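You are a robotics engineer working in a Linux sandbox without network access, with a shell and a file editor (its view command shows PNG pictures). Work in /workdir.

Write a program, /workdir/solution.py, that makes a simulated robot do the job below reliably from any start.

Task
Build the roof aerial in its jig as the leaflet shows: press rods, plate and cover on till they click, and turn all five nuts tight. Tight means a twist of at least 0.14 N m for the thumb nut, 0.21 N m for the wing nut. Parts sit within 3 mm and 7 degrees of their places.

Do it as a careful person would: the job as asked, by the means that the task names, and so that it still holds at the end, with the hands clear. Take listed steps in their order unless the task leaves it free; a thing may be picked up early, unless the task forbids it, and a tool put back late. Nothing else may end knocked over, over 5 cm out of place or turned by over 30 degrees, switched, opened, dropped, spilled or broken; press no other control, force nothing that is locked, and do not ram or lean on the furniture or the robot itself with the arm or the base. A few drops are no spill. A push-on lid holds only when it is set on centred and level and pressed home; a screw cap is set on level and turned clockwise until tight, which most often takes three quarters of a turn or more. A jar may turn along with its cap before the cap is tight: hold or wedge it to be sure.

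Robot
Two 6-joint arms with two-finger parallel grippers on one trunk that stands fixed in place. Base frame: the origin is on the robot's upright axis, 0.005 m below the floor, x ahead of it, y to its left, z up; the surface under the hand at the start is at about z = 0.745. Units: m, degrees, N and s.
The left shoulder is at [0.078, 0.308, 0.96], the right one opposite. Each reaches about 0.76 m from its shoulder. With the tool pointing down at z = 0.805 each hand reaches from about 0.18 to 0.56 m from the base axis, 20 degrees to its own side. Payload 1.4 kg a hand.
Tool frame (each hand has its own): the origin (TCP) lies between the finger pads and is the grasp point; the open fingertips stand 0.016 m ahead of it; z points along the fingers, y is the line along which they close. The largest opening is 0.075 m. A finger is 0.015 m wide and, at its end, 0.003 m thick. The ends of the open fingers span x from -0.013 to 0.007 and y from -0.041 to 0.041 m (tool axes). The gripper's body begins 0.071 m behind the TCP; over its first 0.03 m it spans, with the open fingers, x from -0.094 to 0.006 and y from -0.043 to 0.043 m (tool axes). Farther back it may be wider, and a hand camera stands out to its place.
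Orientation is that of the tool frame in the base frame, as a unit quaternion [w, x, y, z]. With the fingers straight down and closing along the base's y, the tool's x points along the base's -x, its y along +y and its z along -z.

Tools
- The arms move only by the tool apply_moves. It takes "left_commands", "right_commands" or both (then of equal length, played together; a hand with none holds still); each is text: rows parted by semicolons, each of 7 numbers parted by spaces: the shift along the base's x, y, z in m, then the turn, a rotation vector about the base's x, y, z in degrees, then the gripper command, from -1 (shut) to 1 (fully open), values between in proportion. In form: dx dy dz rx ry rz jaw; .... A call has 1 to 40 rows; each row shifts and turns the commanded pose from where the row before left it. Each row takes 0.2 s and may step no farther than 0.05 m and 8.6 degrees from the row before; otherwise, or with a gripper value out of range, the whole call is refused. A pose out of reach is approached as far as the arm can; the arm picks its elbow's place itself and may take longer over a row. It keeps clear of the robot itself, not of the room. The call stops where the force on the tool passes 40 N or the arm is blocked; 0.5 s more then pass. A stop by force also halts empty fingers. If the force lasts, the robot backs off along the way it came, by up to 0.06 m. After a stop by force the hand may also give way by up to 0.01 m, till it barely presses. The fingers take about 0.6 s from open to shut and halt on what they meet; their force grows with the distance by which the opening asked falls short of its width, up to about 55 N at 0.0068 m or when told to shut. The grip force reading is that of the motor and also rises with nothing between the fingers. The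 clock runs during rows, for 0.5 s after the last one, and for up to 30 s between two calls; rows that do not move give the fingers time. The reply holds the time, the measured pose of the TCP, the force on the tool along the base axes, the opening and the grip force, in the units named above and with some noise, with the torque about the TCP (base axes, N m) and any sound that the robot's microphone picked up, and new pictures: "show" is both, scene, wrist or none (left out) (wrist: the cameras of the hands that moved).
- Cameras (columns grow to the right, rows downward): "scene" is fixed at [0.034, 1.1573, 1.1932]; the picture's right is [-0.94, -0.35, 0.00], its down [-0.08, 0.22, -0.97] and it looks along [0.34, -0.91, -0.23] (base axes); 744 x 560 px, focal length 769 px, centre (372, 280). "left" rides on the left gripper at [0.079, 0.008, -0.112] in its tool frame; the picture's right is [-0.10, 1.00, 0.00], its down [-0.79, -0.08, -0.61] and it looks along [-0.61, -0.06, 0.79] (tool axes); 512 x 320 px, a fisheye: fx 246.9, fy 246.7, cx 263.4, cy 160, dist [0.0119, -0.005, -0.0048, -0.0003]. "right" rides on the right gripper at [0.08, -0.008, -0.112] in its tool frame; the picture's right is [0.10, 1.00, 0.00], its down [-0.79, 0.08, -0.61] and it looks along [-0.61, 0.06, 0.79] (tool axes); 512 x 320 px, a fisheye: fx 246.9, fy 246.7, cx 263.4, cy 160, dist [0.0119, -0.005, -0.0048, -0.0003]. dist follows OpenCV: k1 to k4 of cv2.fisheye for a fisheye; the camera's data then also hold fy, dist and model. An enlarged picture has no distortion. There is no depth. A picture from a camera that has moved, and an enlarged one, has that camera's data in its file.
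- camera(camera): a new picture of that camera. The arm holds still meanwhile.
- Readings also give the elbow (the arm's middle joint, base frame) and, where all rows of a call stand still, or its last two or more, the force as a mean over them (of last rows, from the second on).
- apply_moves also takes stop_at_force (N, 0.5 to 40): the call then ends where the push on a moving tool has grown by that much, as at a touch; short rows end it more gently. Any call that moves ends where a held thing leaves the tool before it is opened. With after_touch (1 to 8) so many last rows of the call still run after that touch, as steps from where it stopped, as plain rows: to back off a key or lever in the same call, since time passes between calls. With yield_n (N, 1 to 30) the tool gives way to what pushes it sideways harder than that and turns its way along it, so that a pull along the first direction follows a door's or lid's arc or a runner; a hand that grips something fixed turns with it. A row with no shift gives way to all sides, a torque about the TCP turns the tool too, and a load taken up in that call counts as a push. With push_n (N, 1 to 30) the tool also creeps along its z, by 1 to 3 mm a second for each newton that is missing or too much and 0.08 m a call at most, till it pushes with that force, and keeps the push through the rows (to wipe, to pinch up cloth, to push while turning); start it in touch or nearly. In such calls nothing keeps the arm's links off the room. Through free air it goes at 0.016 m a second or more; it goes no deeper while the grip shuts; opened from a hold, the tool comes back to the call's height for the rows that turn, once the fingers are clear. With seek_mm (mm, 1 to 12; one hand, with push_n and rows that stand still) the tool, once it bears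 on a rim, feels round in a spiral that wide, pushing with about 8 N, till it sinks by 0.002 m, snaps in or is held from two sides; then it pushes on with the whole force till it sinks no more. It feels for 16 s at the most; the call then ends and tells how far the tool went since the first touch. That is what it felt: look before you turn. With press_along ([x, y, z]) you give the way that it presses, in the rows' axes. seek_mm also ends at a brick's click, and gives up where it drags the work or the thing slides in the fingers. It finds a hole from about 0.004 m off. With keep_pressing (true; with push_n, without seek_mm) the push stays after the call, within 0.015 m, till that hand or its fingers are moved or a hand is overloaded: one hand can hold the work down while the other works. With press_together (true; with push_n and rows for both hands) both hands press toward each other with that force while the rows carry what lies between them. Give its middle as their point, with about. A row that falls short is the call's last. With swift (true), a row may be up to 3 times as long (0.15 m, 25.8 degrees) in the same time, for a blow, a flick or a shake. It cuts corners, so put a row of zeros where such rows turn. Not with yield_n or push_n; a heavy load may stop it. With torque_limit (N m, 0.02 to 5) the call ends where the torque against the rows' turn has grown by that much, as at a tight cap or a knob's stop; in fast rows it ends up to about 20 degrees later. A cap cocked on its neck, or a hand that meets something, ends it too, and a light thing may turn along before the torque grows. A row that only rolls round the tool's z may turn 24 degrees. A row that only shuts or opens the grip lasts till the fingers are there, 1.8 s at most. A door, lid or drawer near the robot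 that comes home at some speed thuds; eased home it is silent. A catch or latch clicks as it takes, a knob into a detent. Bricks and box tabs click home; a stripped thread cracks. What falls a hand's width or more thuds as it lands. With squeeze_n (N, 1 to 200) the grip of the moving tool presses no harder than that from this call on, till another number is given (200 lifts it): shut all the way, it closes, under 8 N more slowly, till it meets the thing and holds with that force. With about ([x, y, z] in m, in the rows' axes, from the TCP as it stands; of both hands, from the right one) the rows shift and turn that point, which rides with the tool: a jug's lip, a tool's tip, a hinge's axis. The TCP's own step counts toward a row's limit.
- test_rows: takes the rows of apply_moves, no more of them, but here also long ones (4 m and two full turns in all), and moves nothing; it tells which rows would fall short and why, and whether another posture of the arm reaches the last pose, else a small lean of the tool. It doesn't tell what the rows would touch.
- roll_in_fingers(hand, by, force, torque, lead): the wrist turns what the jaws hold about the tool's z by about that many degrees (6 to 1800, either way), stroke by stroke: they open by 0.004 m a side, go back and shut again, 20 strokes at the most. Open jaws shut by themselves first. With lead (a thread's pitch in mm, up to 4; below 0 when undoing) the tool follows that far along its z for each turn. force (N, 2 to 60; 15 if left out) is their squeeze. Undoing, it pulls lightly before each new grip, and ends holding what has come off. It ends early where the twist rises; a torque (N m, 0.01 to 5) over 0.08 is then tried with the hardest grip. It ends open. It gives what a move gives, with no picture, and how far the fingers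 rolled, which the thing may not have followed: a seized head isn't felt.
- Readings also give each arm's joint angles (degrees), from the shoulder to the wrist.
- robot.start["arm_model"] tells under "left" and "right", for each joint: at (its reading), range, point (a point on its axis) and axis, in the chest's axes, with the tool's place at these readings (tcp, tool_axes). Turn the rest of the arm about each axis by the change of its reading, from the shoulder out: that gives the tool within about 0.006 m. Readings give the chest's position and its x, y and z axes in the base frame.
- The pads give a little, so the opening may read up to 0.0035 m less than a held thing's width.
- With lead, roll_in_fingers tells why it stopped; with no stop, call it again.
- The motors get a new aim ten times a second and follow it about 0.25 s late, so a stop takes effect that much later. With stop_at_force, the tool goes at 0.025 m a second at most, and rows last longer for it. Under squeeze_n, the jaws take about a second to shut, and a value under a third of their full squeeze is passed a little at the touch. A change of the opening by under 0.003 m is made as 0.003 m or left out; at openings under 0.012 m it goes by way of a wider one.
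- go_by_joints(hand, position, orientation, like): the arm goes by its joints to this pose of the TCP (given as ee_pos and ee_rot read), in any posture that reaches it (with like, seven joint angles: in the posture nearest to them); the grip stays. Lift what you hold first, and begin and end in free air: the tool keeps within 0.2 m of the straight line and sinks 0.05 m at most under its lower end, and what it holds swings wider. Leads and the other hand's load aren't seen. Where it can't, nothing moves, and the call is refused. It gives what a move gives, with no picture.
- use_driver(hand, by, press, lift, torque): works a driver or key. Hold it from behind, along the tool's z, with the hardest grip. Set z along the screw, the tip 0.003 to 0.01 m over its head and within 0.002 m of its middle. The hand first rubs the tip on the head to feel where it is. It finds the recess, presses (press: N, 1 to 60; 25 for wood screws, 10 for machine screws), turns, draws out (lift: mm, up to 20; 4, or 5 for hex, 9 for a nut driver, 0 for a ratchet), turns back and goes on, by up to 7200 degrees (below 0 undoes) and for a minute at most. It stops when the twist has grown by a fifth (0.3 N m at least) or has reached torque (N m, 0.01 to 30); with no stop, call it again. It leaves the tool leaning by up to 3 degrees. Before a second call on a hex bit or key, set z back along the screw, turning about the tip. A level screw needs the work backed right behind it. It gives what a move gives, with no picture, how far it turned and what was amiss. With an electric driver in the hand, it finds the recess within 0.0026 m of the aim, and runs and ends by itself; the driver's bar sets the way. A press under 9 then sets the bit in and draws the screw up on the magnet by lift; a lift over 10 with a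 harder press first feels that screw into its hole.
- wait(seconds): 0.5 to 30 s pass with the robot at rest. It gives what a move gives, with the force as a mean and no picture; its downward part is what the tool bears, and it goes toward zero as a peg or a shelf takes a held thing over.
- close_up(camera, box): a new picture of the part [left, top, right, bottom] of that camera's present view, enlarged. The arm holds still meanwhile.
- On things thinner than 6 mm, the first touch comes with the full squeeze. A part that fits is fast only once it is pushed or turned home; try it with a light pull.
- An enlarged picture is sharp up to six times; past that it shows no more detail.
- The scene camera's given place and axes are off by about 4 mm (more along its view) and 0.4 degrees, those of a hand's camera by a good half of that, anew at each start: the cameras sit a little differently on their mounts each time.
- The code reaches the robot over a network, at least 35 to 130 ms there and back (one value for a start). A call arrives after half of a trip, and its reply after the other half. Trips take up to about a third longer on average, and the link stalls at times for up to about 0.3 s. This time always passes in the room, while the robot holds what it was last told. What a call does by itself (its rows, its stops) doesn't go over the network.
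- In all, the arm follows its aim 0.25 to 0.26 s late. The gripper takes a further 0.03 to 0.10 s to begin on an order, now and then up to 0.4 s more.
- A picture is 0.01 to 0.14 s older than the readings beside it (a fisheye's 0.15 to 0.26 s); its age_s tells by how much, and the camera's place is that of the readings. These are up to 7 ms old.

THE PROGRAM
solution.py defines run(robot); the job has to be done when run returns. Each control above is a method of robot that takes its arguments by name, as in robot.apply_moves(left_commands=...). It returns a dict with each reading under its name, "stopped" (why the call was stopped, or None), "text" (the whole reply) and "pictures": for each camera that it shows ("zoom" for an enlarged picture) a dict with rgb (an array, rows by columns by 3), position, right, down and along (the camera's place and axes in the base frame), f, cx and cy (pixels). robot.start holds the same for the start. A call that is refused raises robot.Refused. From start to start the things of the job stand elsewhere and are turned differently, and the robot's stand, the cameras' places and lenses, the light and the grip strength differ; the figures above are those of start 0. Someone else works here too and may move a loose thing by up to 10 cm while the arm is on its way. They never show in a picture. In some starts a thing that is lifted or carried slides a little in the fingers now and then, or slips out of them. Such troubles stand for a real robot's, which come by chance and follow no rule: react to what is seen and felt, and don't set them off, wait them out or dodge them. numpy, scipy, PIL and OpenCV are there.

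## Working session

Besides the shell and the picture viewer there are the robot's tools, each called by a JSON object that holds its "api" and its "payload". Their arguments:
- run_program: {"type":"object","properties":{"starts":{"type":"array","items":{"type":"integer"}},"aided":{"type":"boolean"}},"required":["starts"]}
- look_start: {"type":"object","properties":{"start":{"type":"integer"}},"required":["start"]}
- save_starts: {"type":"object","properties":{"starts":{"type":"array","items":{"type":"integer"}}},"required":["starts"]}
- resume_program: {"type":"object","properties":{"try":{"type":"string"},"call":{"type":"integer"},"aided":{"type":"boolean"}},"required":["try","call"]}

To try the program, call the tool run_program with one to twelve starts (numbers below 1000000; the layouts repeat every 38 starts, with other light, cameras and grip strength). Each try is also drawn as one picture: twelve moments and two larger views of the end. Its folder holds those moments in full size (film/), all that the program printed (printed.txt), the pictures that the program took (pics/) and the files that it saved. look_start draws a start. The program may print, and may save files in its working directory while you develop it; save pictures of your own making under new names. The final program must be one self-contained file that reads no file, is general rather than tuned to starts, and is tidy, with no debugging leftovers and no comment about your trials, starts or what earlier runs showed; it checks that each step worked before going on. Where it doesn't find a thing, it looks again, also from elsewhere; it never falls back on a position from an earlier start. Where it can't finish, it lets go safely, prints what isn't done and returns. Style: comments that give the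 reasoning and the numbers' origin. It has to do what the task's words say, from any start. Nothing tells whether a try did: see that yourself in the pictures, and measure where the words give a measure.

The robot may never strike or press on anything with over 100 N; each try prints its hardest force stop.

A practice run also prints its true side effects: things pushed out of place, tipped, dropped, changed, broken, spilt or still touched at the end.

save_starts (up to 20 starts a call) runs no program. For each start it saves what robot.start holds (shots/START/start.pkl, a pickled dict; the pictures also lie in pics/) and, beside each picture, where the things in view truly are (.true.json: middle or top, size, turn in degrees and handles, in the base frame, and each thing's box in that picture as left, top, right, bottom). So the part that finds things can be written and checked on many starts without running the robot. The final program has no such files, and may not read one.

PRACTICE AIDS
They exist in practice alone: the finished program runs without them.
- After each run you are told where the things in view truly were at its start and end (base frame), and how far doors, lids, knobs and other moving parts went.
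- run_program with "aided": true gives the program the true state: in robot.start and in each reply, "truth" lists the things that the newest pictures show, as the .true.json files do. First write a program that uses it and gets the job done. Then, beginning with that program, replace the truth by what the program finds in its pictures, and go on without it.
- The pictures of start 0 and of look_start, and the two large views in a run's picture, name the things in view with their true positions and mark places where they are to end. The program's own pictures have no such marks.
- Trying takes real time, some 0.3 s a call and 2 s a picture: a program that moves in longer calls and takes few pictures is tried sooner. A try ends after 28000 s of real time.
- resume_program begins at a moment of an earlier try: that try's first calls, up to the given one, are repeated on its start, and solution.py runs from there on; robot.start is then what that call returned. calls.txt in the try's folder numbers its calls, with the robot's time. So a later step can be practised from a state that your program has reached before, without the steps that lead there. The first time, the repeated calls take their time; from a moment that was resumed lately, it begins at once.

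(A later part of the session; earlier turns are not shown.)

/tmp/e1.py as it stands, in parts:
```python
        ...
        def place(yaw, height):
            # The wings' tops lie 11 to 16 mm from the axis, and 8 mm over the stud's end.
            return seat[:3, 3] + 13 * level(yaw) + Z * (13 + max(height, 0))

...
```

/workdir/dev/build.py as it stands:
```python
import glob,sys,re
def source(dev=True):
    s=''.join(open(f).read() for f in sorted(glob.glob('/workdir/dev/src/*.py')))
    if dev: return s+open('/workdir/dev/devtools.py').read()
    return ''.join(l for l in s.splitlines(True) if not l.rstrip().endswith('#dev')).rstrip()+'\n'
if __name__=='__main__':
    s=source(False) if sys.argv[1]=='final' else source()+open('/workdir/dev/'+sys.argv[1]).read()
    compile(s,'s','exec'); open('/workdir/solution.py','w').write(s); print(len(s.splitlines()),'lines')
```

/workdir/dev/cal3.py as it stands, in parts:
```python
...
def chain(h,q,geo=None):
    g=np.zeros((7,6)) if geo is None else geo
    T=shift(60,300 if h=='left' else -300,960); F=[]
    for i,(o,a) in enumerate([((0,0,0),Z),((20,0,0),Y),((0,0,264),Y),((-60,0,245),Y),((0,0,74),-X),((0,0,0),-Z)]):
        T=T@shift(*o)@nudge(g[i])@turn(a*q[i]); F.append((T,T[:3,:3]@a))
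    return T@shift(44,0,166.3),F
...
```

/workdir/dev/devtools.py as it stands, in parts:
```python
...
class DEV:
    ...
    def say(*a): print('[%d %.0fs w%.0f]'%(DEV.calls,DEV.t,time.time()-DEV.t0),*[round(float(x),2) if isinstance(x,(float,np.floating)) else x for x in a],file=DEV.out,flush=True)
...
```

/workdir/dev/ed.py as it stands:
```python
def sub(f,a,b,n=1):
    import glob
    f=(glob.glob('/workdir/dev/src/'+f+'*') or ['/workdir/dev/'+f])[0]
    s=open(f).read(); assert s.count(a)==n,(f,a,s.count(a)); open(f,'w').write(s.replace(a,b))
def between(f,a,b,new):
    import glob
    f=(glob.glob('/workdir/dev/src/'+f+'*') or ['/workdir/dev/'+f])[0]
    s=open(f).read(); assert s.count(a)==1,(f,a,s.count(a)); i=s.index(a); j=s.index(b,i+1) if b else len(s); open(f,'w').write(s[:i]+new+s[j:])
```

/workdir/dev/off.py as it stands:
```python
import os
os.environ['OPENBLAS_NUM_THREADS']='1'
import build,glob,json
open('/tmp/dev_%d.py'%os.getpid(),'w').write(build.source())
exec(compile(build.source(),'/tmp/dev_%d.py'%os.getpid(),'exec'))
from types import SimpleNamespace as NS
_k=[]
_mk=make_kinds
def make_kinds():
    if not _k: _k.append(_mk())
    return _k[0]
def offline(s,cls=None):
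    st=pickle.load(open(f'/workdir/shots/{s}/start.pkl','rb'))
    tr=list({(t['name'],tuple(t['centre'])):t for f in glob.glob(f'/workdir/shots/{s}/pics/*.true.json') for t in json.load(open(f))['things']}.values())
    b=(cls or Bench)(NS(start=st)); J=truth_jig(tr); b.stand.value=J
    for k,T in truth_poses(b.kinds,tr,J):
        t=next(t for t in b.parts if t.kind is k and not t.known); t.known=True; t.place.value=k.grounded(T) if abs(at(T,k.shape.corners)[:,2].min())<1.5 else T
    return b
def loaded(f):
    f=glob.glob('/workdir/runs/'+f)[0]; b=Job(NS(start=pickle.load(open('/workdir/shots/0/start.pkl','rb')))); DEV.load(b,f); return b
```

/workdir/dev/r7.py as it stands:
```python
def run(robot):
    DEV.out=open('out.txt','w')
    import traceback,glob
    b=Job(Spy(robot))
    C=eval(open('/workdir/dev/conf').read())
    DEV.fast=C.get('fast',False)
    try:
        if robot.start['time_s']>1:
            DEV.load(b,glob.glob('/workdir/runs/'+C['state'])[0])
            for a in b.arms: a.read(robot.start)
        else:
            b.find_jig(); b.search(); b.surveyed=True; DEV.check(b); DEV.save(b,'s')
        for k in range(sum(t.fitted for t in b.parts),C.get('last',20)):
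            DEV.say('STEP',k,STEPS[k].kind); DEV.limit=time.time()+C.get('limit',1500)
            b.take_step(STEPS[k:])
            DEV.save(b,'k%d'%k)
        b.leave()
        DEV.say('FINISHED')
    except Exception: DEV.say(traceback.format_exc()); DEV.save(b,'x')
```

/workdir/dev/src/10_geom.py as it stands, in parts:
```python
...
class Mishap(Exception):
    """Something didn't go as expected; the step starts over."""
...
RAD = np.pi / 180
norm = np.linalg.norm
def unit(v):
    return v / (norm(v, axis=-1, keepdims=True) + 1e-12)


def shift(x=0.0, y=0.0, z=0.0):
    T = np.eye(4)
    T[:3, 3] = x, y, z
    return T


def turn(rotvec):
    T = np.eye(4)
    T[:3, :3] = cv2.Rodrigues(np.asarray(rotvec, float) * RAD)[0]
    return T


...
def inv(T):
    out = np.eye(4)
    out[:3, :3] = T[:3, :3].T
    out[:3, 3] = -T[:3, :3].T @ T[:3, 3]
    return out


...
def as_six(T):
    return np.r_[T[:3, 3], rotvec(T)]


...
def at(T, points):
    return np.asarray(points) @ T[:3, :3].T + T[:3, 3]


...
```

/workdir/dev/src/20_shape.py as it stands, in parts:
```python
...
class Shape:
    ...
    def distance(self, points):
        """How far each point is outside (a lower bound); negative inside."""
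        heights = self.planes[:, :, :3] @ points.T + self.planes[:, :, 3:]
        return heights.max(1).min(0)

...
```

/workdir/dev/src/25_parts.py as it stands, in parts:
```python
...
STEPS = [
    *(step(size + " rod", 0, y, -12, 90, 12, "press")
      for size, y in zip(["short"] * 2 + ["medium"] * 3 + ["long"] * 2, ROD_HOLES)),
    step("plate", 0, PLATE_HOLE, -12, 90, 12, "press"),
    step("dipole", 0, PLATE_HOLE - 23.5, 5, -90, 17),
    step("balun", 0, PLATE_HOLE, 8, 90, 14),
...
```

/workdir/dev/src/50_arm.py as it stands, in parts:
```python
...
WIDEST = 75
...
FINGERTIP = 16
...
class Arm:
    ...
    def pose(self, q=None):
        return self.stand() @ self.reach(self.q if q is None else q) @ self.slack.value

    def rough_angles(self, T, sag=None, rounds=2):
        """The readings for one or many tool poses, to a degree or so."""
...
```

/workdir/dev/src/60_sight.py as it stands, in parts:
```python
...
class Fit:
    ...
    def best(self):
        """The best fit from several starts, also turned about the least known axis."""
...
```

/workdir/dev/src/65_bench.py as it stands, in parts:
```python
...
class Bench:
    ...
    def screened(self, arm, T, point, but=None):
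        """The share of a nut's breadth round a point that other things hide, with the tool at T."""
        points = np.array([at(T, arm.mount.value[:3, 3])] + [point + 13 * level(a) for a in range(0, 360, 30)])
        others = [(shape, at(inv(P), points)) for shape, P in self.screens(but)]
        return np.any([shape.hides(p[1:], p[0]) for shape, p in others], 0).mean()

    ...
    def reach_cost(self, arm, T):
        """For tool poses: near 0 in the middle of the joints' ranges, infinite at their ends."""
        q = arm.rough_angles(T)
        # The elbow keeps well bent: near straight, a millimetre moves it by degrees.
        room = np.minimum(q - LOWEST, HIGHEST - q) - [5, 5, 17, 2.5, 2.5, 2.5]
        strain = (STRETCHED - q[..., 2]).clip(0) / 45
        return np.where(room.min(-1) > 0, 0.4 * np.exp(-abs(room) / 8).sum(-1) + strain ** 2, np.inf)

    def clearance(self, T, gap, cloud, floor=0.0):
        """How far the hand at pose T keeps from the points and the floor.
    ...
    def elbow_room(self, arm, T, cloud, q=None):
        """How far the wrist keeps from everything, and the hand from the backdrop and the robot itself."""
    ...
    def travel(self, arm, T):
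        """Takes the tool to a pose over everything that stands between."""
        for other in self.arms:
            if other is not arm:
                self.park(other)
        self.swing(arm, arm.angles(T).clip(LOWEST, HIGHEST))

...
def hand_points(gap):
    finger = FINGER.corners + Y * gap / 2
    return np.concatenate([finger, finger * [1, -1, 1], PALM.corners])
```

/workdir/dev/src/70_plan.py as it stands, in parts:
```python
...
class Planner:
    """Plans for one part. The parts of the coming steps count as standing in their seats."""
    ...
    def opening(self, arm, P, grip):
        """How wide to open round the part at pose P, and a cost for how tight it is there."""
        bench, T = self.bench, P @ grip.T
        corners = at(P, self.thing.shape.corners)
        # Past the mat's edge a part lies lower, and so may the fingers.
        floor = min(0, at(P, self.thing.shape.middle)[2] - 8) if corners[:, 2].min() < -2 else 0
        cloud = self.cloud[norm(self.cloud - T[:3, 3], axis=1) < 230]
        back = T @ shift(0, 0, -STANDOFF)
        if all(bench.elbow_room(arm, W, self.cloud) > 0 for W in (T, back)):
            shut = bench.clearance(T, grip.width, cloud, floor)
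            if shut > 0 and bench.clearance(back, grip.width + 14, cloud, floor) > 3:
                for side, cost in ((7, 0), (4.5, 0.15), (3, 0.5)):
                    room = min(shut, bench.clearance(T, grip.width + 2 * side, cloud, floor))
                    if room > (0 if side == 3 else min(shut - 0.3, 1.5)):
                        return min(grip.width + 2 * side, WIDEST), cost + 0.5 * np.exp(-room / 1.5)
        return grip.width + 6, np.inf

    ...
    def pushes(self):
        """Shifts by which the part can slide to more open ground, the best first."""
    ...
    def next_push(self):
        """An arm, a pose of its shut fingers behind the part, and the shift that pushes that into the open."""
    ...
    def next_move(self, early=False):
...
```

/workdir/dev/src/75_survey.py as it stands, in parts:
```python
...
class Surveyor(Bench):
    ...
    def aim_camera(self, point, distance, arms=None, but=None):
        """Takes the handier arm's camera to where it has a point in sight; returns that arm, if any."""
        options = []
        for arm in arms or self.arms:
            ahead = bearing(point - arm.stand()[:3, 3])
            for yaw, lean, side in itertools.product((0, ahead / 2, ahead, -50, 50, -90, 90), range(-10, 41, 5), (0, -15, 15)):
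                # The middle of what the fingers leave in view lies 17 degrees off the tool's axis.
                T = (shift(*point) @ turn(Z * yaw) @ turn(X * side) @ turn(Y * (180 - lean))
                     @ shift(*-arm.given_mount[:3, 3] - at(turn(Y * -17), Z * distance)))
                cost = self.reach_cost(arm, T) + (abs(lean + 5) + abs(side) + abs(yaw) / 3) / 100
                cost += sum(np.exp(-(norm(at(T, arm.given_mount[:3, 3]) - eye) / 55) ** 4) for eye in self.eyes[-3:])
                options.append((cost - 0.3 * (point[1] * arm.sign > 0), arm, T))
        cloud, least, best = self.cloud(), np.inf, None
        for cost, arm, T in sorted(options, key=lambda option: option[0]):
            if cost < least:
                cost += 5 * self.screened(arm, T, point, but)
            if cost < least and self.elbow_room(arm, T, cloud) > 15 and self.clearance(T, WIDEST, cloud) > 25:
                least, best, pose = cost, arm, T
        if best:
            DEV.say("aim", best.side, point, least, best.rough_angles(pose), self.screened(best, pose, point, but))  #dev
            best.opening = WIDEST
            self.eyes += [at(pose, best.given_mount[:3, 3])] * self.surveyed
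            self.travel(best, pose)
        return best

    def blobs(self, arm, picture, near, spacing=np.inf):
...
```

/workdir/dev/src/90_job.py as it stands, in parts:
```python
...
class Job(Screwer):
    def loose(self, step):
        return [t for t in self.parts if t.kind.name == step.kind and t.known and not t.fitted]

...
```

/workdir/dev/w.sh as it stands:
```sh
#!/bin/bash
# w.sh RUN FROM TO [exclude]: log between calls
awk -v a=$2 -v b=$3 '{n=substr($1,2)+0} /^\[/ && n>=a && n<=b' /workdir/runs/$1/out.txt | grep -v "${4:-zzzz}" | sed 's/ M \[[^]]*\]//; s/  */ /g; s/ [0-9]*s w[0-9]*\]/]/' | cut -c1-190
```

```bash
cd /workdir/dev; cat > e.py <<'E'
from ed import *
sub('70','''        if all(bench.elbow_room(arm, W, self.cloud) > 0 for W in (T, back)):
''','''        spare = min(bench.elbow_room(arm, W, self.cloud) for W in (T, back))
        if spare > 0:
''')
sub('70','''                        return min(grip.width + 2 * side, WIDEST), cost + 0.5 * np.exp(-room / 1.5)
''','''                        cost += 0.5 * np.exp(-room / 1.5) + np.exp(-spare / 8)
                        return min(grip.width + 2 * side, WIDEST), cost
''')
E
python e.py; cat tplan.py | head -50; (timeout 500 python tplan.py 54 43 > /tmp/a.txt 2>&1 &) ; timeout 500 python tplan.py 4 7 2>&1 | cut -c1-600; sleep 20; cut -c1-600 /tmp/a.txt
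```

```text
from off import *
class Sim(Job):
    def pick(b,t,m): b.moves.append('%s:%s%.0f/%.0f'%(t.kind.name[:2],m.arm.side[0],angle((t.pose()@m.grip.T)[:3,2],-Z),angle((m.target@m.grip.T)[:3,2],-Z))+('' if m.final else '>'+'!'*int(m.grip.cost>1.4)+'(%.0f,%.0f)'%tuple(m.target[:2,3]))); b.rests=np.r_[b.rests,at(t.pose(),t.shape.cloud[::5])] if t.kind.propped else b.rests
    def set_down(b,t,R):
        tilt=angle(R[:3,2],Z); t.place.value=t.kind.grounded(turn_about(R[:3,3],unit(np.cross(R[:3,2],Z))*tilt)@R) if tilt<80 else R
def setup(s,seed=0):
    b=offline(s,Sim); b.moves=[]; rng=np.random.default_rng(s+1000*seed)
    try:
        o=offline(s+38 if s<38 else s-38)
        for u in o.parts:
            if u.known and all(norm(u.middle()-t.middle())>8 for t in b.parts if t.known):
                t=next(t for t in b.parts if t.kind is u.kind and not t.known); t.known=True; t.place.value=u.place.value
    except StopIteration: pass
    for t in b.parts:
        while not t.known:
            n=t.kind.name
            P=shift(rng.uniform(-165,140),rng.uniform(-135,-35) if n=='wing nut' else rng.uniform(-10,100),0)@turn(Z*rng.uniform(0,360))@t.kind.postures[rng.integers(1,3) if n=='wing nut' else 0]
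            if KDTree(b.cloud()[:,:2]).query(at(P,t.shape.cloud)[:,:2])[0].min()>2: t.known=True; t.place.value=P
    return b
def simulate(s,seed=0):
    b=setup(s,seed); t0=time.time(); bad=[]
    for i,st in enumerate(STEPS):
        n=len(b.moves); b.make_room(STEPS[i:]); b.moves[n:]=[m+'@%d'%i for m in b.moves[n:]]
        try: t,_=b.fetch(st)
        except (GiveUp,Mishap) as e: t=b.loose(st)[0]; bad.append((i,t.kind.name,t.middle().round(),str(e)[:7]))
        t.place.value=st.seat; t.fitted=True
    print('START',s,b.stand.value[:2,3].round(),'%.0fs'%(time.time()-t0),'moves',len(b.moves)-1,'BAD' if bad else '',bad); print('    ',' '.join(m for m in b.moves if '>' in m or m=='||' or max(map(int,m[4:].split('/')))>35),flush=True)
if __name__=='__main__':
    DEV.out=open('/tmp/plan_%s.txt'%sys.argv[1],'w')
    for s in map(int,sys.argv[1:]): simulate(s)
START 4 [ 364. -112.] 84s moves 29  []
     pl:r8/8>!(75,-68)@0 th:r0/0>(105,-138)@3 th:r0/0>(-125,162)@5 wi:l18/35>(-125,232)@6 lo:l0/0>(118,372) lo:l10/68>(75,392) wi:r18/12>(105,-297)@7 wi:r34/20>(37,-283)@7 wi:r28/35>(75,-218) wi:r18/45>(75,-168)
START 7 [359.  68.] 76s moves 29  []
     pl:l17/17>(-125,2)@0 co:l8/8>(115,312)@2 th:l0/0>(125,152)@3 me:l10/68>(75,392) me:l20/58>(25,432) wi:r28/25>(65,-408)@6 wi:l28/2>(-85,-219)@6 lo:l40/38>!(45,392) wi:r8/45>(-65,-408)@7 wi:r28/35>(75,-268)
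START 54 [351.  12.] 99s moves 30  []
     pl:l14/14>(-105,-38)@0 sh:l15/15>(96,298) sh:l20/58>(15,442) th:r0/0>(85,-118)@3 th:l30/5>(125,142)@3 wi:r12/12>(75,-297)@5 wi:r2/2>(-75,-219)@6 wi:r2/2>(-65,-269)@7 wi:r28/35>(55,-288) wi:r28/35>(75,-198) wi:r28/35>(65,-268)
START 43 [ 385. -105.] 64s moves 28  []
     th:r0/0>(-125,142)@5 wi:r2/2>(37,-283)@6 lo:l30/30>(-12,393) lo:l10/68>(-5,372) wi:r18/12>(-135,63)@7 wi:r2/2>(-75,-219)@7 wi:r28/35>(65,-408) wi:r18/35>(75,-248) wi:r18/35>(75,-178)
```

```bash
cd /workdir/dev; sed -n 44,60p devtools.py; ls ../runs/047_start43/state_x*; tail -2 ../runs/047_start43/calls.txt | cut -c1-100; echo "dict(limit=1500,fast=True,state='047_start43/state_x*')" > conf; python build.py r7.py
```

```text
    def save(b,tag):
        S=dict(L=vars(b.fisheye),P=b.belief.P,U=[u.value for u in b.belief.unknowns],rests=b.rests,
            A=[{k:v for k,v in vars(a).items() if isinstance(v,(np.ndarray,float,int,bool))} for a in b.arms],
            T=[({k:v for k,v in vars(t).items() if k not in('kind','shape','place','holder')},t.holder and t.holder.side) for t in b.parts],
            B={k:v for k,v in vars(b).items() if isinstance(v,(np.ndarray,float,int,bool))},done=[b.parts.index(t) for t in getattr(b,'done',[])])
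        pickle.dump((DEV.log,DEV.meas),open('log.pkl','wb'))
        pickle.dump(S,open('state_%s_%d.pkl'%(tag,DEV.calls),'wb'))
    @staticmethod
    def load(b,f):
        S=pickle.load(open(f,'rb')); b.belief.P[:]=S['P']; vars(b.fisheye).update(S.get('L',{})); vars(b).update(S['B']); b.done=[b.parts[k] for k in S['done']]
        for u,v in zip(b.belief.unknowns,S['U']): u.value=v
        for a,d in zip(b.arms,S['A']): vars(a).update(d)
        for t,(d,h) in zip(b.parts,S['T']):
            vars(t).update(d)
            if h: t.holder=b.arms[h=='right']; t.holder.held=t
        DEV.calls=int(f[:-4].split('_')[-1])
class Spy:
../runs/047_start43/state_x_963.pkl
962 1397.9 s apply_moves
963 1399.7 s apply_moves
2883 lines
```

{"api": "resume_program", "payload": {"try": "047_start43", "call": 963, "aided": true}}

```text
start 43: the program ran to its end; ended at 1400 s after 0 calls; force stops 0; side effects: none; picture: runs/048_start43/film.png
truly, at the start (base frame, m): dipole loop middle [0.355, -0.446, 0.774], turned -95.0 degrees; balun board middle [0.542, 0.122, 0.775], turned -5.0 degrees; reflector grid middle [0.348, -0.525, 0.816], turned 85.0 degrees; nylon washer middle [0.292, -0.252, 0.77], turned -95.0 degrees; mast saddle middle [0.446, -0.327, 0.765], turned -95.0 degrees; mast strap middle [0.508, -0.332, 0.777], turned -95.0 degrees; short director rod middle [0.338, 0.317, 0.771], turned -95.0 degrees; short director rod middle [0.501, 0.226, 0.771], turned -95.0 degrees; medium director rod middle [0.332, 0.241, 0.771], turned -95.0 degrees; medium director rod middle [0.504, 0.263, 0.771], turned -95.0 degrees; medium director rod middle [0.342, 0.355, 0.771], turned -95.0 degrees; long director rod middle [0.335, 0.279, 0.771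], turned -95.0 degrees; long director rod middle [0.62, 0.191, 0.766], turned -29.0 degrees; terminal plate middle [0.297, 0.17, 0.775], turned -145.0 degrees; thumb nut middle [0.447, -0.121, 0.766], turned -59.0 degrees; thumb nut middle [0.533, 0.029, 0.766], turned -148.0 degrees
truly, at the end (base frame, m): dipole loop middle [0.383, -0.133, 0.813], turned -95.0 degrees; balun board middle [0.385, -0.112, 0.819], turned -96.0 degrees; reflector grid middle [0.374, -0.227, 0.848], turned -96.0 degrees; nylon washer middle [0.372, -0.248, 0.81], turned -123.0 degrees; mast saddle middle [0.364, -0.334, 0.811], turned -95.0 degrees; mast strap middle [0.364, -0.333, 0.827], turned 85.0 degrees; short director rod middle [0.411, 0.172, 0.805], turned -96.0 degrees; short director rod middle [0.407, 0.134, 0.805], turned -96.0 degrees; medium director rod middle [0.4, 0.058, 0.805], turned -95.0 degrees; medium director rod middle [0.397, 0.02, 0.805], turned -96.0 degrees; medium director rod middle [0.404, 0.096, 0.805], turned -95.0 degrees; long director rod middle [0.393, -0.017, 0.805], turned -95.0 degrees; long director rod middle [0.39, -0.055, 0.805], turned 85.0 degrees; terminal plate middle [0.385, -0.111, 0.809], turned 85.0 degrees; thumb nut middle [0.406, -0.113, 0.826], turned -121.0 degrees; thumb nut middle [0.364, -0.109, 0.826], turned -147.0 degrees
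At the wing nut: no camera gets near it.
At the wing nut: no camera gets near it.
At the wing nut: no camera gets near it.
At the wing nut: no camera gets near it.
At the wing nut: no camera gets near it.
At the wing nut: no camera gets near it.
At the wing nut: no camera gets near it.
At the wing nut: no camera gets near it.
At the wing nut: no camera gets near it.
At the wing nut: no camera gets near it.
At the wing nut: no camera gets near it.
At the wing nut: no camera gets near it.
At the wing nut: no camera gets near it.
At the wing nut: no camera gets near it.
At the wing nut: no camera gets near it.
At the wing nut: no camera gets near it.
At the wing nut: no camera gets near it.
At the wing nut: no camera gets near it.
At the wing nut: no camera gets near it.
At the wing nut: no camera gets near it.
```

```bash
cd /workdir/dev; cat > e.py <<'E'
from ed import *
sub('75','''        if best:
            DEV.say("aim", best.side, point, least, best.rough_angles(pose), self.screened(best, pose, point, but))  #dev
            best.opening = WIDEST
            self.eyes += [at(pose, best.given_mount[:3, 3])] * self.surveyed
            self.travel(best, pose)
        return best
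''','''        if not best:
            return self.aim_camera(point, distance + 40, arms, but) if distance < 300 else None
        DEV.say("aim", best.side, point, least, best.rough_angles(pose), self.screened(best, pose, point, but))  #dev
        best.opening = WIDEST
        self.eyes += [at(pose, best.given_mount[:3, 3])] * self.surveyed
        self.travel(best, pose)
        return best
''')
E
python e.py; python build.py r7.py
```

```text
2884 lines
```

{"api": "resume_program", "payload": {"try": "047_start43", "call": 963, "aided": true}}

```text
start 43: the program ran to its end; ended at 1728 s after 32 calls; force stops 0; side effects: none; picture: runs/049_start43/film.png
truly, at the start (base frame, m): dipole loop middle [0.355, -0.446, 0.774], turned -95.0 degrees; balun board middle [0.542, 0.122, 0.775], turned -5.0 degrees; reflector grid middle [0.348, -0.525, 0.816], turned 85.0 degrees; nylon washer middle [0.292, -0.252, 0.77], turned -95.0 degrees; mast saddle middle [0.446, -0.327, 0.765], turned -95.0 degrees; mast strap middle [0.508, -0.332, 0.777], turned -95.0 degrees; short director rod middle [0.338, 0.317, 0.771], turned -95.0 degrees; short director rod middle [0.501, 0.226, 0.771], turned -95.0 degrees; medium director rod middle [0.332, 0.241, 0.771], turned -95.0 degrees; medium director rod middle [0.504, 0.263, 0.771], turned -95.0 degrees; medium director rod middle [0.342, 0.355, 0.771], turned -95.0 degrees; long director rod middle [0.335, 0.279, 0.771], turned -95.0 degrees; long director rod middle [0.62, 0.191, 0.766], turned -29.0 degrees; terminal plate middle [0.297, 0.17, 0.775], turned -145.0 degrees; thumb nut middle [0.447, -0.121, 0.766], turned -59.0 degrees; thumb nut middle [0.533, 0.029, 0.766], turned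 -148.0 degrees
truly, at the end (base frame, m): dipole loop middle [0.383, -0.133, 0.813], turned -95.0 degrees; reflector grid middle [0.374, -0.227, 0.848], turned -96.0 degrees; nylon washer middle [0.372, -0.248, 0.81], turned -123.0 degrees; mast saddle middle [0.364, -0.334, 0.811], turned -95.0 degrees; mast strap middle [0.364, -0.333, 0.827], turned 85.0 degrees; short director rod middle [0.411, 0.172, 0.805], turned -96.0 degrees; short director rod middle [0.407, 0.134, 0.805], turned -96.0 degrees; medium director rod middle [0.4, 0.058, 0.805], turned -95.0 degrees; medium director rod middle [0.397, 0.02, 0.805], turned -96.0 degrees; medium director rod middle [0.404, 0.096, 0.805], turned -95.0 degrees; long director rod middle [0.393, -0.017, 0.805], turned -95.0 degrees; long director rod middle [0.39, -0.055, 0.805], turned 85.0 degrees; terminal plate middle [0.385, -0.111, 0.809], turned 85.0 degrees; terminal cover middle [0.385, -0.111, 0.824], turned 85.0 degrees; wing nut middle [0.372, -0.248, 0.827], turned -116.0 degrees; wing nut middle [0.367, -0.3, 0.835], turned 150.0 degrees
At the wing nut: no finger reaches it.
At the wing nut: no finger reaches it.
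At the wing nut: no finger reaches it.
At the wing nut: no finger reaches it.
At the wing nut: no finger reaches it.
At the wing nut: no finger reaches it.
At the wing nut: no finger reaches it.
At the wing nut: no finger reaches it.
At the wing nut: no finger reaches it.
At the wing nut: no finger reaches it.
```

```bash
cd /workdir/dev; ./w.sh 049_start43 963 1200 "swing\|lift\|jig\|settle\|sink\|seen\|held" | cut -c1-150 | head -40
```

```text
[963] STEP 19 wing nut
[963] plan wing nut NONE [-58.7 81.3 13.2 88.6 91.7 54.4]
[963] aim left [-50.4 81.7 8.6] -0.09 [-39.2 38.2 77. 63.2 -4.6 84.2] 0.0
[968] fit 2 l wing nut sc 0.74 len 165 d [ 6.5 -0.9 -0.2] [ 0.1 -0. -14. ] sur 4.11
[968] plan wing nut NONE [-52.1 84. 13. 97. 78.9 47. ]
[968] MISHAP no finger reaches it
[968] plan wing nut NONE [-52.1 84. 13. 97. 78.9 47. ]
[968] aim left [-44. 82.3 8.4] 0.05 [-60.4 20.6 105.9 33. 24.5 51.6] 0.0
[971] fit 4 l wing nut sc 0.73 len 184 d [-1.9 -0. 0.3] [ 0. -0.6 -0.3] sur 2.51
[971] plan wing nut NONE [-52.3 84.1 12.1 96.7 78.3 47.3]
[971] MISHAP no finger reaches it
[971] plan wing nut NONE [-52.3 84.1 12.1 96.7 78.3 47.3]
[971] aim left [-44.1 82.4 7.6] 0.07 [-50. 27.4 92.5 43.1 -1.1 -4.7] 0.0
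[974] fit 6 l wing nut sc 0.76 len 165 d [0.5 0.9 0.2] [-0.3 0. -0.6] sur 2.3
[974] plan wing nut NONE [-52. 84.5 12. 96.7 78.2 47.1]
[974] MISHAP no finger reaches it
[974] plan wing nut NONE [-52. 84.5 12. 96.7 78.2 47.1]
[974] aim left [-43.8 82.7 7.5] 0.17 [-50.3 33.5 82.5 54.8 -6.8 -44.2] 0.0
[977] fit 8 l wing nut sc 0.69 len 171 d [ 0.7 -0.4 0. ] [-0.2 -0. -0.1] sur 1.7
[977] plan wing nut NONE [-51.7 84.4 11.8 96.6 78.1 47. ]
[977] MISHAP no finger reaches it
[977] plan wing nut NONE [-51.7 84.4 11.8 96.6 78.1 47. ]
[977] aim left [-43.5 82.6 7.3] -0.09 [-38.6 39.5 75.1 63.8 -4.7 83.6] 0.0
[980] fit 10 l wing nut sc 0.74 len 162 d [ 0.1 -0.3 0. ] [ 0.1 0.1 -0.2] sur 0.93
[980] plan wing nut NONE [-51.7 84.3 11.8 96.7 78.1 46.9]
[980] MISHAP no finger reaches it
[980] plan wing nut NONE [-51.7 84.3 11.8 96.7 78.1 46.9]
[980] aim left [-43.5 82.6 7.3] 0.05 [-60.3 20.8 106.1 32.7 24.4 51.4] 0.0
[983] fit 12 l wing nut sc 0.72 len 184 d [-1.9 0.3 0.2] [ 0. -0.2 0.1] sur 3.2
[983] plan wing nut NONE [-51.7 84.4 11.3 96.6 78. 47. ]
[983] MISHAP no finger reaches it
[983] plan wing nut NONE [-51.7 84.4 11.3 96.6 78. 47. ]
[983] aim left [-43.5 82.6 6.9] 0.08 [-49.9 27.4 92.6 42.9 -1.1 -4.8] 0.0
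[986] fit 14 l wing nut sc 0.75 len 169 d [0.4 0.6 0.2] [-0.1 0. -0.2] sur 2.07
[986] plan wing nut NONE [-51.6 84.6 11.4 96.6 78. 46.9]
[986] MISHAP no finger reaches it
[986] plan wing nut NONE [-51.6 84.6 11.4 96.6 78. 46.9]
[986] aim left [-43.4 82.8 6.9] 0.17 [-50.3 33.6 82.5 54.7 -6.8 -44.3] 0.0
[989] fit 16 l wing nut sc 0.7 len 173 d [ 0.3 -0.2 0. ] [-0.1 -0. 0. ] sur 1.07
[989] plan wing nut NONE [-51.5 84.6 11.3 96.5 78. 46.9]
```

```bash
cd /workdir/dev; cat t61.py; cat > t66.py <<'E'
from off import *
b=loaded('049_start43/state_x*'); t=b.loose(STEPS[19])[0]
p=Planner(b,t); print([w.round() for w in p.pushes()][:12], len(p.pushes()))
t0=time.time()
try:
    arm,T,way=p.next_push(); print(arm.side,as_six(T),way,at(T,Z*16))
except Mishap as e: print(e)
print(time.time()-t0)
cloud=p.cloud
for z in (4,6,8,10):
  for roll in (0,5,10,15,20):
    T=shift(-28,71+np.tan(roll*RAD)*(53.5-z),z)@turn(X*roll)@turn(Z*180)@turn(Y*180)@shift(0,0,-16)
    print(z,roll,at(T,Z*16)[1].round(),max(b.clearance(shift(0,dy,0)@T,0,cloud,-99) for dy in np.arange(-3,3,.5)).round(1),[b.reach_cost(a,T).round(1) for a in b.arms],end=' | ')
  print()
E
python t66.py | sed 's/np.float64//g; s/array//g'
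```

```text
from tplan import *
from t59 import stable
# random displacement / drop of the part of a step; how often is there no way?
def push_out(b,t):
    arm,T,way=Planner(b,t).next_push(); b.moves.append('PUSH:%s%.0f(%.0f,%.0f)'%(arm.side[0],angle(T[:3,2],-Z),*way[:2])); t.place.value=shift(*way-4*unit(way))@t.pose()
Sim.push_out=push_out
seed=int(sys.argv[1]); rng=np.random.default_rng(seed); DEV.out=open('/tmp/plan_g%d.txt'%seed,'w'); T0=time.time()
while time.time()-T0<float(sys.argv[2]):
    s=int(rng.integers(20)); i=int(rng.choice([0,2,5,7,9,10,11,12,14,15,16,17,18,19])); st=STEPS[i]; b=setup(s)
    for j,u in enumerate(STEPS[:i]): t=b.loose(u)[0]; t.place.value=u.seat; t.fitted=True
    t=b.loose(st)[0]
    for o in b.loose(st)[1:]: o.fitted=True
    while True:
        P=shift(rng.uniform(-70,40),st.seat[1,3]+rng.uniform(-90,90),0)@turn(Z*rng.uniform(0,360))@t.kind.postures[rng.integers(len(t.kind.postures))]
        if t.shape.distance(at(inv(P),b.cloud(but=t))).min()>1.5: break
    t.place.value=P; t0=time.time(); m=t.middle()
    for _ in range(5):
        try: b.fetch(st); r='ok'; break
        except Mishap as e: r=str(e)
        except GiveUp as e: r='FAIL'; break
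    print(s,i,st.kind,m[:2].round(),'%.0f/%.0f'%(bearing(P[:3,0]),angle(P[:3,2],Z)),r,' '.join(b.moves),'%.0fs'%(time.time()-t0),flush=True)
[([-70.,  19.,   0.]), ([-84.,   0.,   0.]), ([-81.,  22.,   0.]), ([-81., -22.,   0.]), ([-73.,  42.,   0.]), ([-72.,   0.,   0.]), ([-70., -19.,   0.]), ([-62.,  36.,   0.]), ([-73., -42.,   0.]), ([-59.,  59.,   0.]), ([-58.,  16.,   0.]), ([-62., -36.,   0.])] 32
no finger reaches it
5.521470069885254
4 0 71.0 -1.0 [(inf), (inf)] | 4 5 75.0 -1.2 [(inf), (inf)] | 4 10 80.0 -1.7 [(inf), (inf)] | 4 15 84.0 -2.6 [(inf), (inf)] | 4 20 89.0 -5.8 [(inf), (inf)] | 
6 0 71.0 -0.4 [(inf), (inf)] | 6 5 75.0 -0.5 [(inf), (inf)] | 6 10 79.0 -1.0 [(inf), (inf)] | 6 15 84.0 -2.2 [(inf), (inf)] | 6 20 88.0 -5.8 [(inf), (inf)] | 
8 0 71.0 0.3 [(inf), (inf)] | 8 5 75.0 0.1 [(inf), (inf)] | 8 10 79.0 -0.4 [(inf), (inf)] | 8 15 83.0 -1.8 [(inf), (inf)] | 8 20 88.0 -5.7 [(inf), (inf)] | 
10 0 71.0 1.0 [(inf), (inf)] | 10 5 75.0 0.8 [(inf), (inf)] | 10 10 79.0 0.3 [(inf), (inf)] | 10 15 83.0 -1.8 [(inf), (inf)] | 10 20 87.0 -5.6 [(inf), (inf)] | 
```

```bash
cd /workdir/dev; cat > e.py <<'E'
from ed import *
between('70','    def next_push(self):','    def next_move(','''    def next_push(self):
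        """An arm, a pose of its shut fingers behind the part, and the shift that pushes that into the open."""
        bench, own = self.bench, at(self.thing.pose(), self.thing.shape.cloud)
        cloud = self.cloud[norm(self.cloud - self.thing.middle(), axis=1) < 330]
        # The shut fingers just pass between two rods: edge on, in the very middle, and not right down.
        angles = itertools.chain(itertools.product(range(0, 360, 15), range(-45, 46, 15), range(-60, 61, 20), [0]),
                                 itertools.product((0, 180), range(-40, 41, 10), range(-12, 13, 2), (-6, -3, 0, 3, 6)))
        turns = np.array([shift(0, aside) @ turn(Z * yaw) @ turn(Y * (180 + pitch)) @ turn(X * roll)
                          @ shift(0, 0, -FINGERTIP) for yaw, pitch, roll, aside in angles])
        turns[:, 2, 3] = own[:, 2].min() - (turns[:, 2, :3] @ hand_points(0)[hand_points(0)[:, 2] > 0].T).min(1)
        awkward = 2 * turns[:, 2, 2] + abs(turns[:, 1] @ [0, 0, FINGERTIP, 1]) / 6
        for (share, least), way in itertools.product(((0.3, 1), (0.65, -0.6)), self.pushes()):
            middle, ahead = np.r_[self.thing.middle()[:2], share * min(np.ptp(own[:, 2]), 14)], unit(way)
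            astern = (own - middle)[abs((own - middle) @ np.cross(Z, ahead)) < 8] @ ahead
            poses = shift(*middle + ahead * (astern.min(initial=0) - 9)) @ turns
            costs = np.array([bench.reach_cost(arm, poses) + bench.reach_cost(arm, shift(*way) @ poses)
                              for arm in bench.arms]) + awkward
            for side, k in sorted(np.argwhere(np.isfinite(costs)), key=lambda cell: costs[tuple(cell)]):
                arm, T = bench.arms[side], poses[k]
                sweep = [shift(*way * t) @ T for t in (0, 1, 0.5, 0.25, 0.75)] + [T @ shift(0, 0, -15)]
                if (all(bench.clearance(W, 0, points, -1) > least for points in (cloud[::15], cloud) for W in sweep)
                        and bench.clearance(T, 0, own, -99) > 1
                        and all(bench.elbow_room(arm, W, cloud) > 0 for W in sweep[:2])):
                    return arm, T, way
        raise Mishap("no finger reaches it")

''')
E
python e.py; sed -i '/^cloud=p.cloud/,$d' t66.py; cat >> t66.py <<'E'
rng=np.random.default_rng(int(sys.argv[1]))
for _ in range(14):
    P=shift(rng.uniform(-65,65),rng.uniform(45,290),0)@turn(Z*rng.uniform(0,360))@t.kind.postures[rng.integers(3)]
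    if t.shape.distance(at(inv(P),b.cloud(but=t))).min()<1.5: continue
    t.place.value=P; t0=time.time()
    try: arm,T,way=Planner(b,t).next_push(); r=(arm.side,way.round(),at(T,Z*16).round(),T[:3,2].round(1))
    except Mishap as e: r='--'
    print(t.middle().round(),r,'%.0fs'%(time.time()-t0))
E
python t66.py 1 | sed 's/np.float64//g; s/array//g; s/  */ /g' | tail -n +2
```

```text
no finger reaches it
19.31196141242981
[ 8. 273. 6.] -- 9s
[-32. 145. 6.] -- 11s
[-10. 171. 6.] -- 17s
[ -3. 124. 6.] -- 17s
[-19. 150. 7.] -- 8s
[-48. 109. 7.] -- 21s
[-30. 156. 6.] ('right', ([ -0., -12., 0.]), ([-30., 176., 6.]), ([ 0.9, 0. , -0.5])) 7s
[ 37. 179. 6.] -- 10s
[-44. 283. 9.] ('right', ([ 0., 60., 0.]), ([-44., 267., 7.]), ([ 0.6, 0.3, -0.7])) 1s
[53. 63. 6.] ('right', ([60., 0., 0.]), ([26., 69., 9.]), ([ 0., 0., -1.])) 14s
[-64. 196. 7.] ('left', ([-36., 62., 0.]), ([-51., 174., 7.]), ([ 0.6, 0.2, -0.7])) 8s
[ 4. 104. 7.] -- 18s
```

```bash
cd /workdir/dev; cat > t67.py <<'E'
from off import *
b=loaded('049_start43/state_x*'); t=b.loose(STEPS[19])[0]
p=Planner(b,t); cloud=p.cloud; print(t.middle(), [w.round()[:2].tolist() for w in p.pushes() if abs(w[1])<1])
for yaw in (0,180):
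  for pitch in range(-40,41,10):
    for x in (-27,-40,-60):
        T=shift(x,71,9)@turn(Z*yaw)@turn(Y*(180+pitch))@shift(0,0,-16)
        print(yaw,pitch,x,max(b.clearance(shift(0,dy,0)@T,0,cloud,-99) for dy in np.arange(-3,3,.5)).round(1),[b.reach_cost(a,T).round(1) for a in b.arms],end=' | ')
    print()
E
python t67.py 1 | sed 's/np.float64//g; s/array//g; s/  */ /g'; grep -n "def rod_shape" -A12 src/25_parts.py
```

```text
[-43.5 82.7 6.8] [[-84.0, 0.0], [-72.0, 0.0], [-60.0, 0.0], [-48.0, 0.0]]
0 -40 -27 -4.8 [(0.0), (0.0)] | 0 -40 -40 -3.4 [(0.0), (0.0)] | 0 -40 -60 0.9 [(0.0), (0.0)] | 
0 -30 -27 -2.4 [(0.0), (0.0)] | 0 -30 -40 -2.5 [(0.0), (0.0)] | 0 -30 -60 0.2 [(0.0), (0.0)] | 
0 -20 -27 -2.4 [(0.0), (0.0)] | 0 -20 -40 -0.9 [(0.0), (0.0)] | 0 -20 -60 -0.1 [(0.0), (0.0)] | 
0 -10 -27 -4.3 [(0.0), (0.0)] | 0 -10 -40 -3.3 [(0.0), (0.0)] | 0 -10 -60 0.0 [(0.0), (0.0)] | 
0 0 -27 -5.6 [(0.0), (0.0)] | 0 0 -40 -5.2 [(0.0), (0.0)] | 0 0 -60 -5.0 [(0.0), (0.0)] | 
0 10 -27 -7.1 [(0.5), (0.0)] | 0 10 -40 -7.9 [(0.2), (0.0)] | 0 10 -60 -8.5 [(0.1), (0.0)] | 
0 20 -27 -8.6 [(inf), (0.2)] | 0 20 -40 -10.0 [(inf), (0.1)] | 0 20 -60 -11.4 [(0.8), (0.0)] | 
0 30 -27 -15.2 [(inf), (inf)] | 0 30 -40 -15.1 [(inf), (inf)] | 0 30 -60 -15.2 [(inf), (0.3)] | 
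0 40 -27 -15.2 [(inf), (inf)] | 0 40 -40 -15.1 [(inf), (inf)] | 0 40 -60 -15.1 [(inf), (inf)] | 
180 -40 -27 -9.7 [(inf), (inf)] | 180 -40 -40 -9.8 [(inf), (inf)] | 180 -40 -60 -6.5 [(inf), (inf)] | 
180 -30 -27 -7.6 [(inf), (inf)] | 180 -30 -40 -7.7 [(inf), (inf)] | 180 -30 -60 -2.4 [(inf), (inf)] | 
180 -20 -27 -6.3 [(inf), (inf)] | 180 -20 -40 -1.4 [(inf), (inf)] | 180 -20 -60 -0.8 [(inf), (inf)] | 
180 -10 -27 -3.9 [(inf), (inf)] | 180 -10 -40 0.4 [(inf), (inf)] | 180 -10 -60 0.3 [(inf), (inf)] | 
180 0 -27 0.6 [(inf), (inf)] | 180 0 -40 0.6 [(inf), (inf)] | 180 0 -60 0.6 [(inf), (inf)] | 
180 10 -27 -1.9 [(inf), (inf)] | 180 10 -40 -1.1 [(inf), (inf)] | 180 10 -60 0.0 [(inf), (inf)] | 
180 20 -27 -3.9 [(inf), (inf)] | 180 20 -40 -2.4 [(inf), (inf)] | 180 20 -60 -0.1 [(inf), (inf)] | 
180 30 -27 -5.3 [(inf), (inf)] | 180 30 -40 -3.1 [(inf), (inf)] | 180 30 -60 1.0 [(inf), (0.4)] | 
180 40 -27 -6.1 [(inf), (inf)] | 180 40 -40 -3.4 [(inf), (inf)] | 180 40 -60 7.1 [(inf), (0.4)] | 
66:def rod_shape(half):
67-    solids = [box(8, 13.8, (12, 26), bevel=1), tube((0, 0, 6), (0, 0, 12), 2.5, weight=0.3),
68-              tube((0, 8 - half, 19.5), (0, half - 8, 19.5), 4, weight=0.15)]
69-    for s in SIDES:
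70-        solids += [box(8, (9.3 * s, 13.8 * s), (0, 12), bevel=0.5),
71-                   tube((0, (half - 7.7) * s, 19.5), (0, half * s, 19.5), 4.2, bevel=0.5)]
72-    return Shape(solids)
73-
74-
75-def plate_shape():
76-    solids = [box(25, 46, (12, 17), bevel=0.7)]
77-    for s in SIDES:
78-        solids += [box((18.8 * s, 21.2 * s), 42, (17, 22.4), bevel=0.7, weight=0.4),
```

```bash
cd /workdir/dev; echo "dict(limit=900,fast=True)" > conf; python build.py r7.py; nproc; free -g | head -2; df -h /workdir | tail -1; du -sh /workdir/runs
```

```text
2888 lines
2
               total        used        free      shared  buff/cache   available
Mem:               3           0           3           0           0           3
/dev/vda        252G  7.0G   75G   9% /
5.3G	/workdir/runs
```

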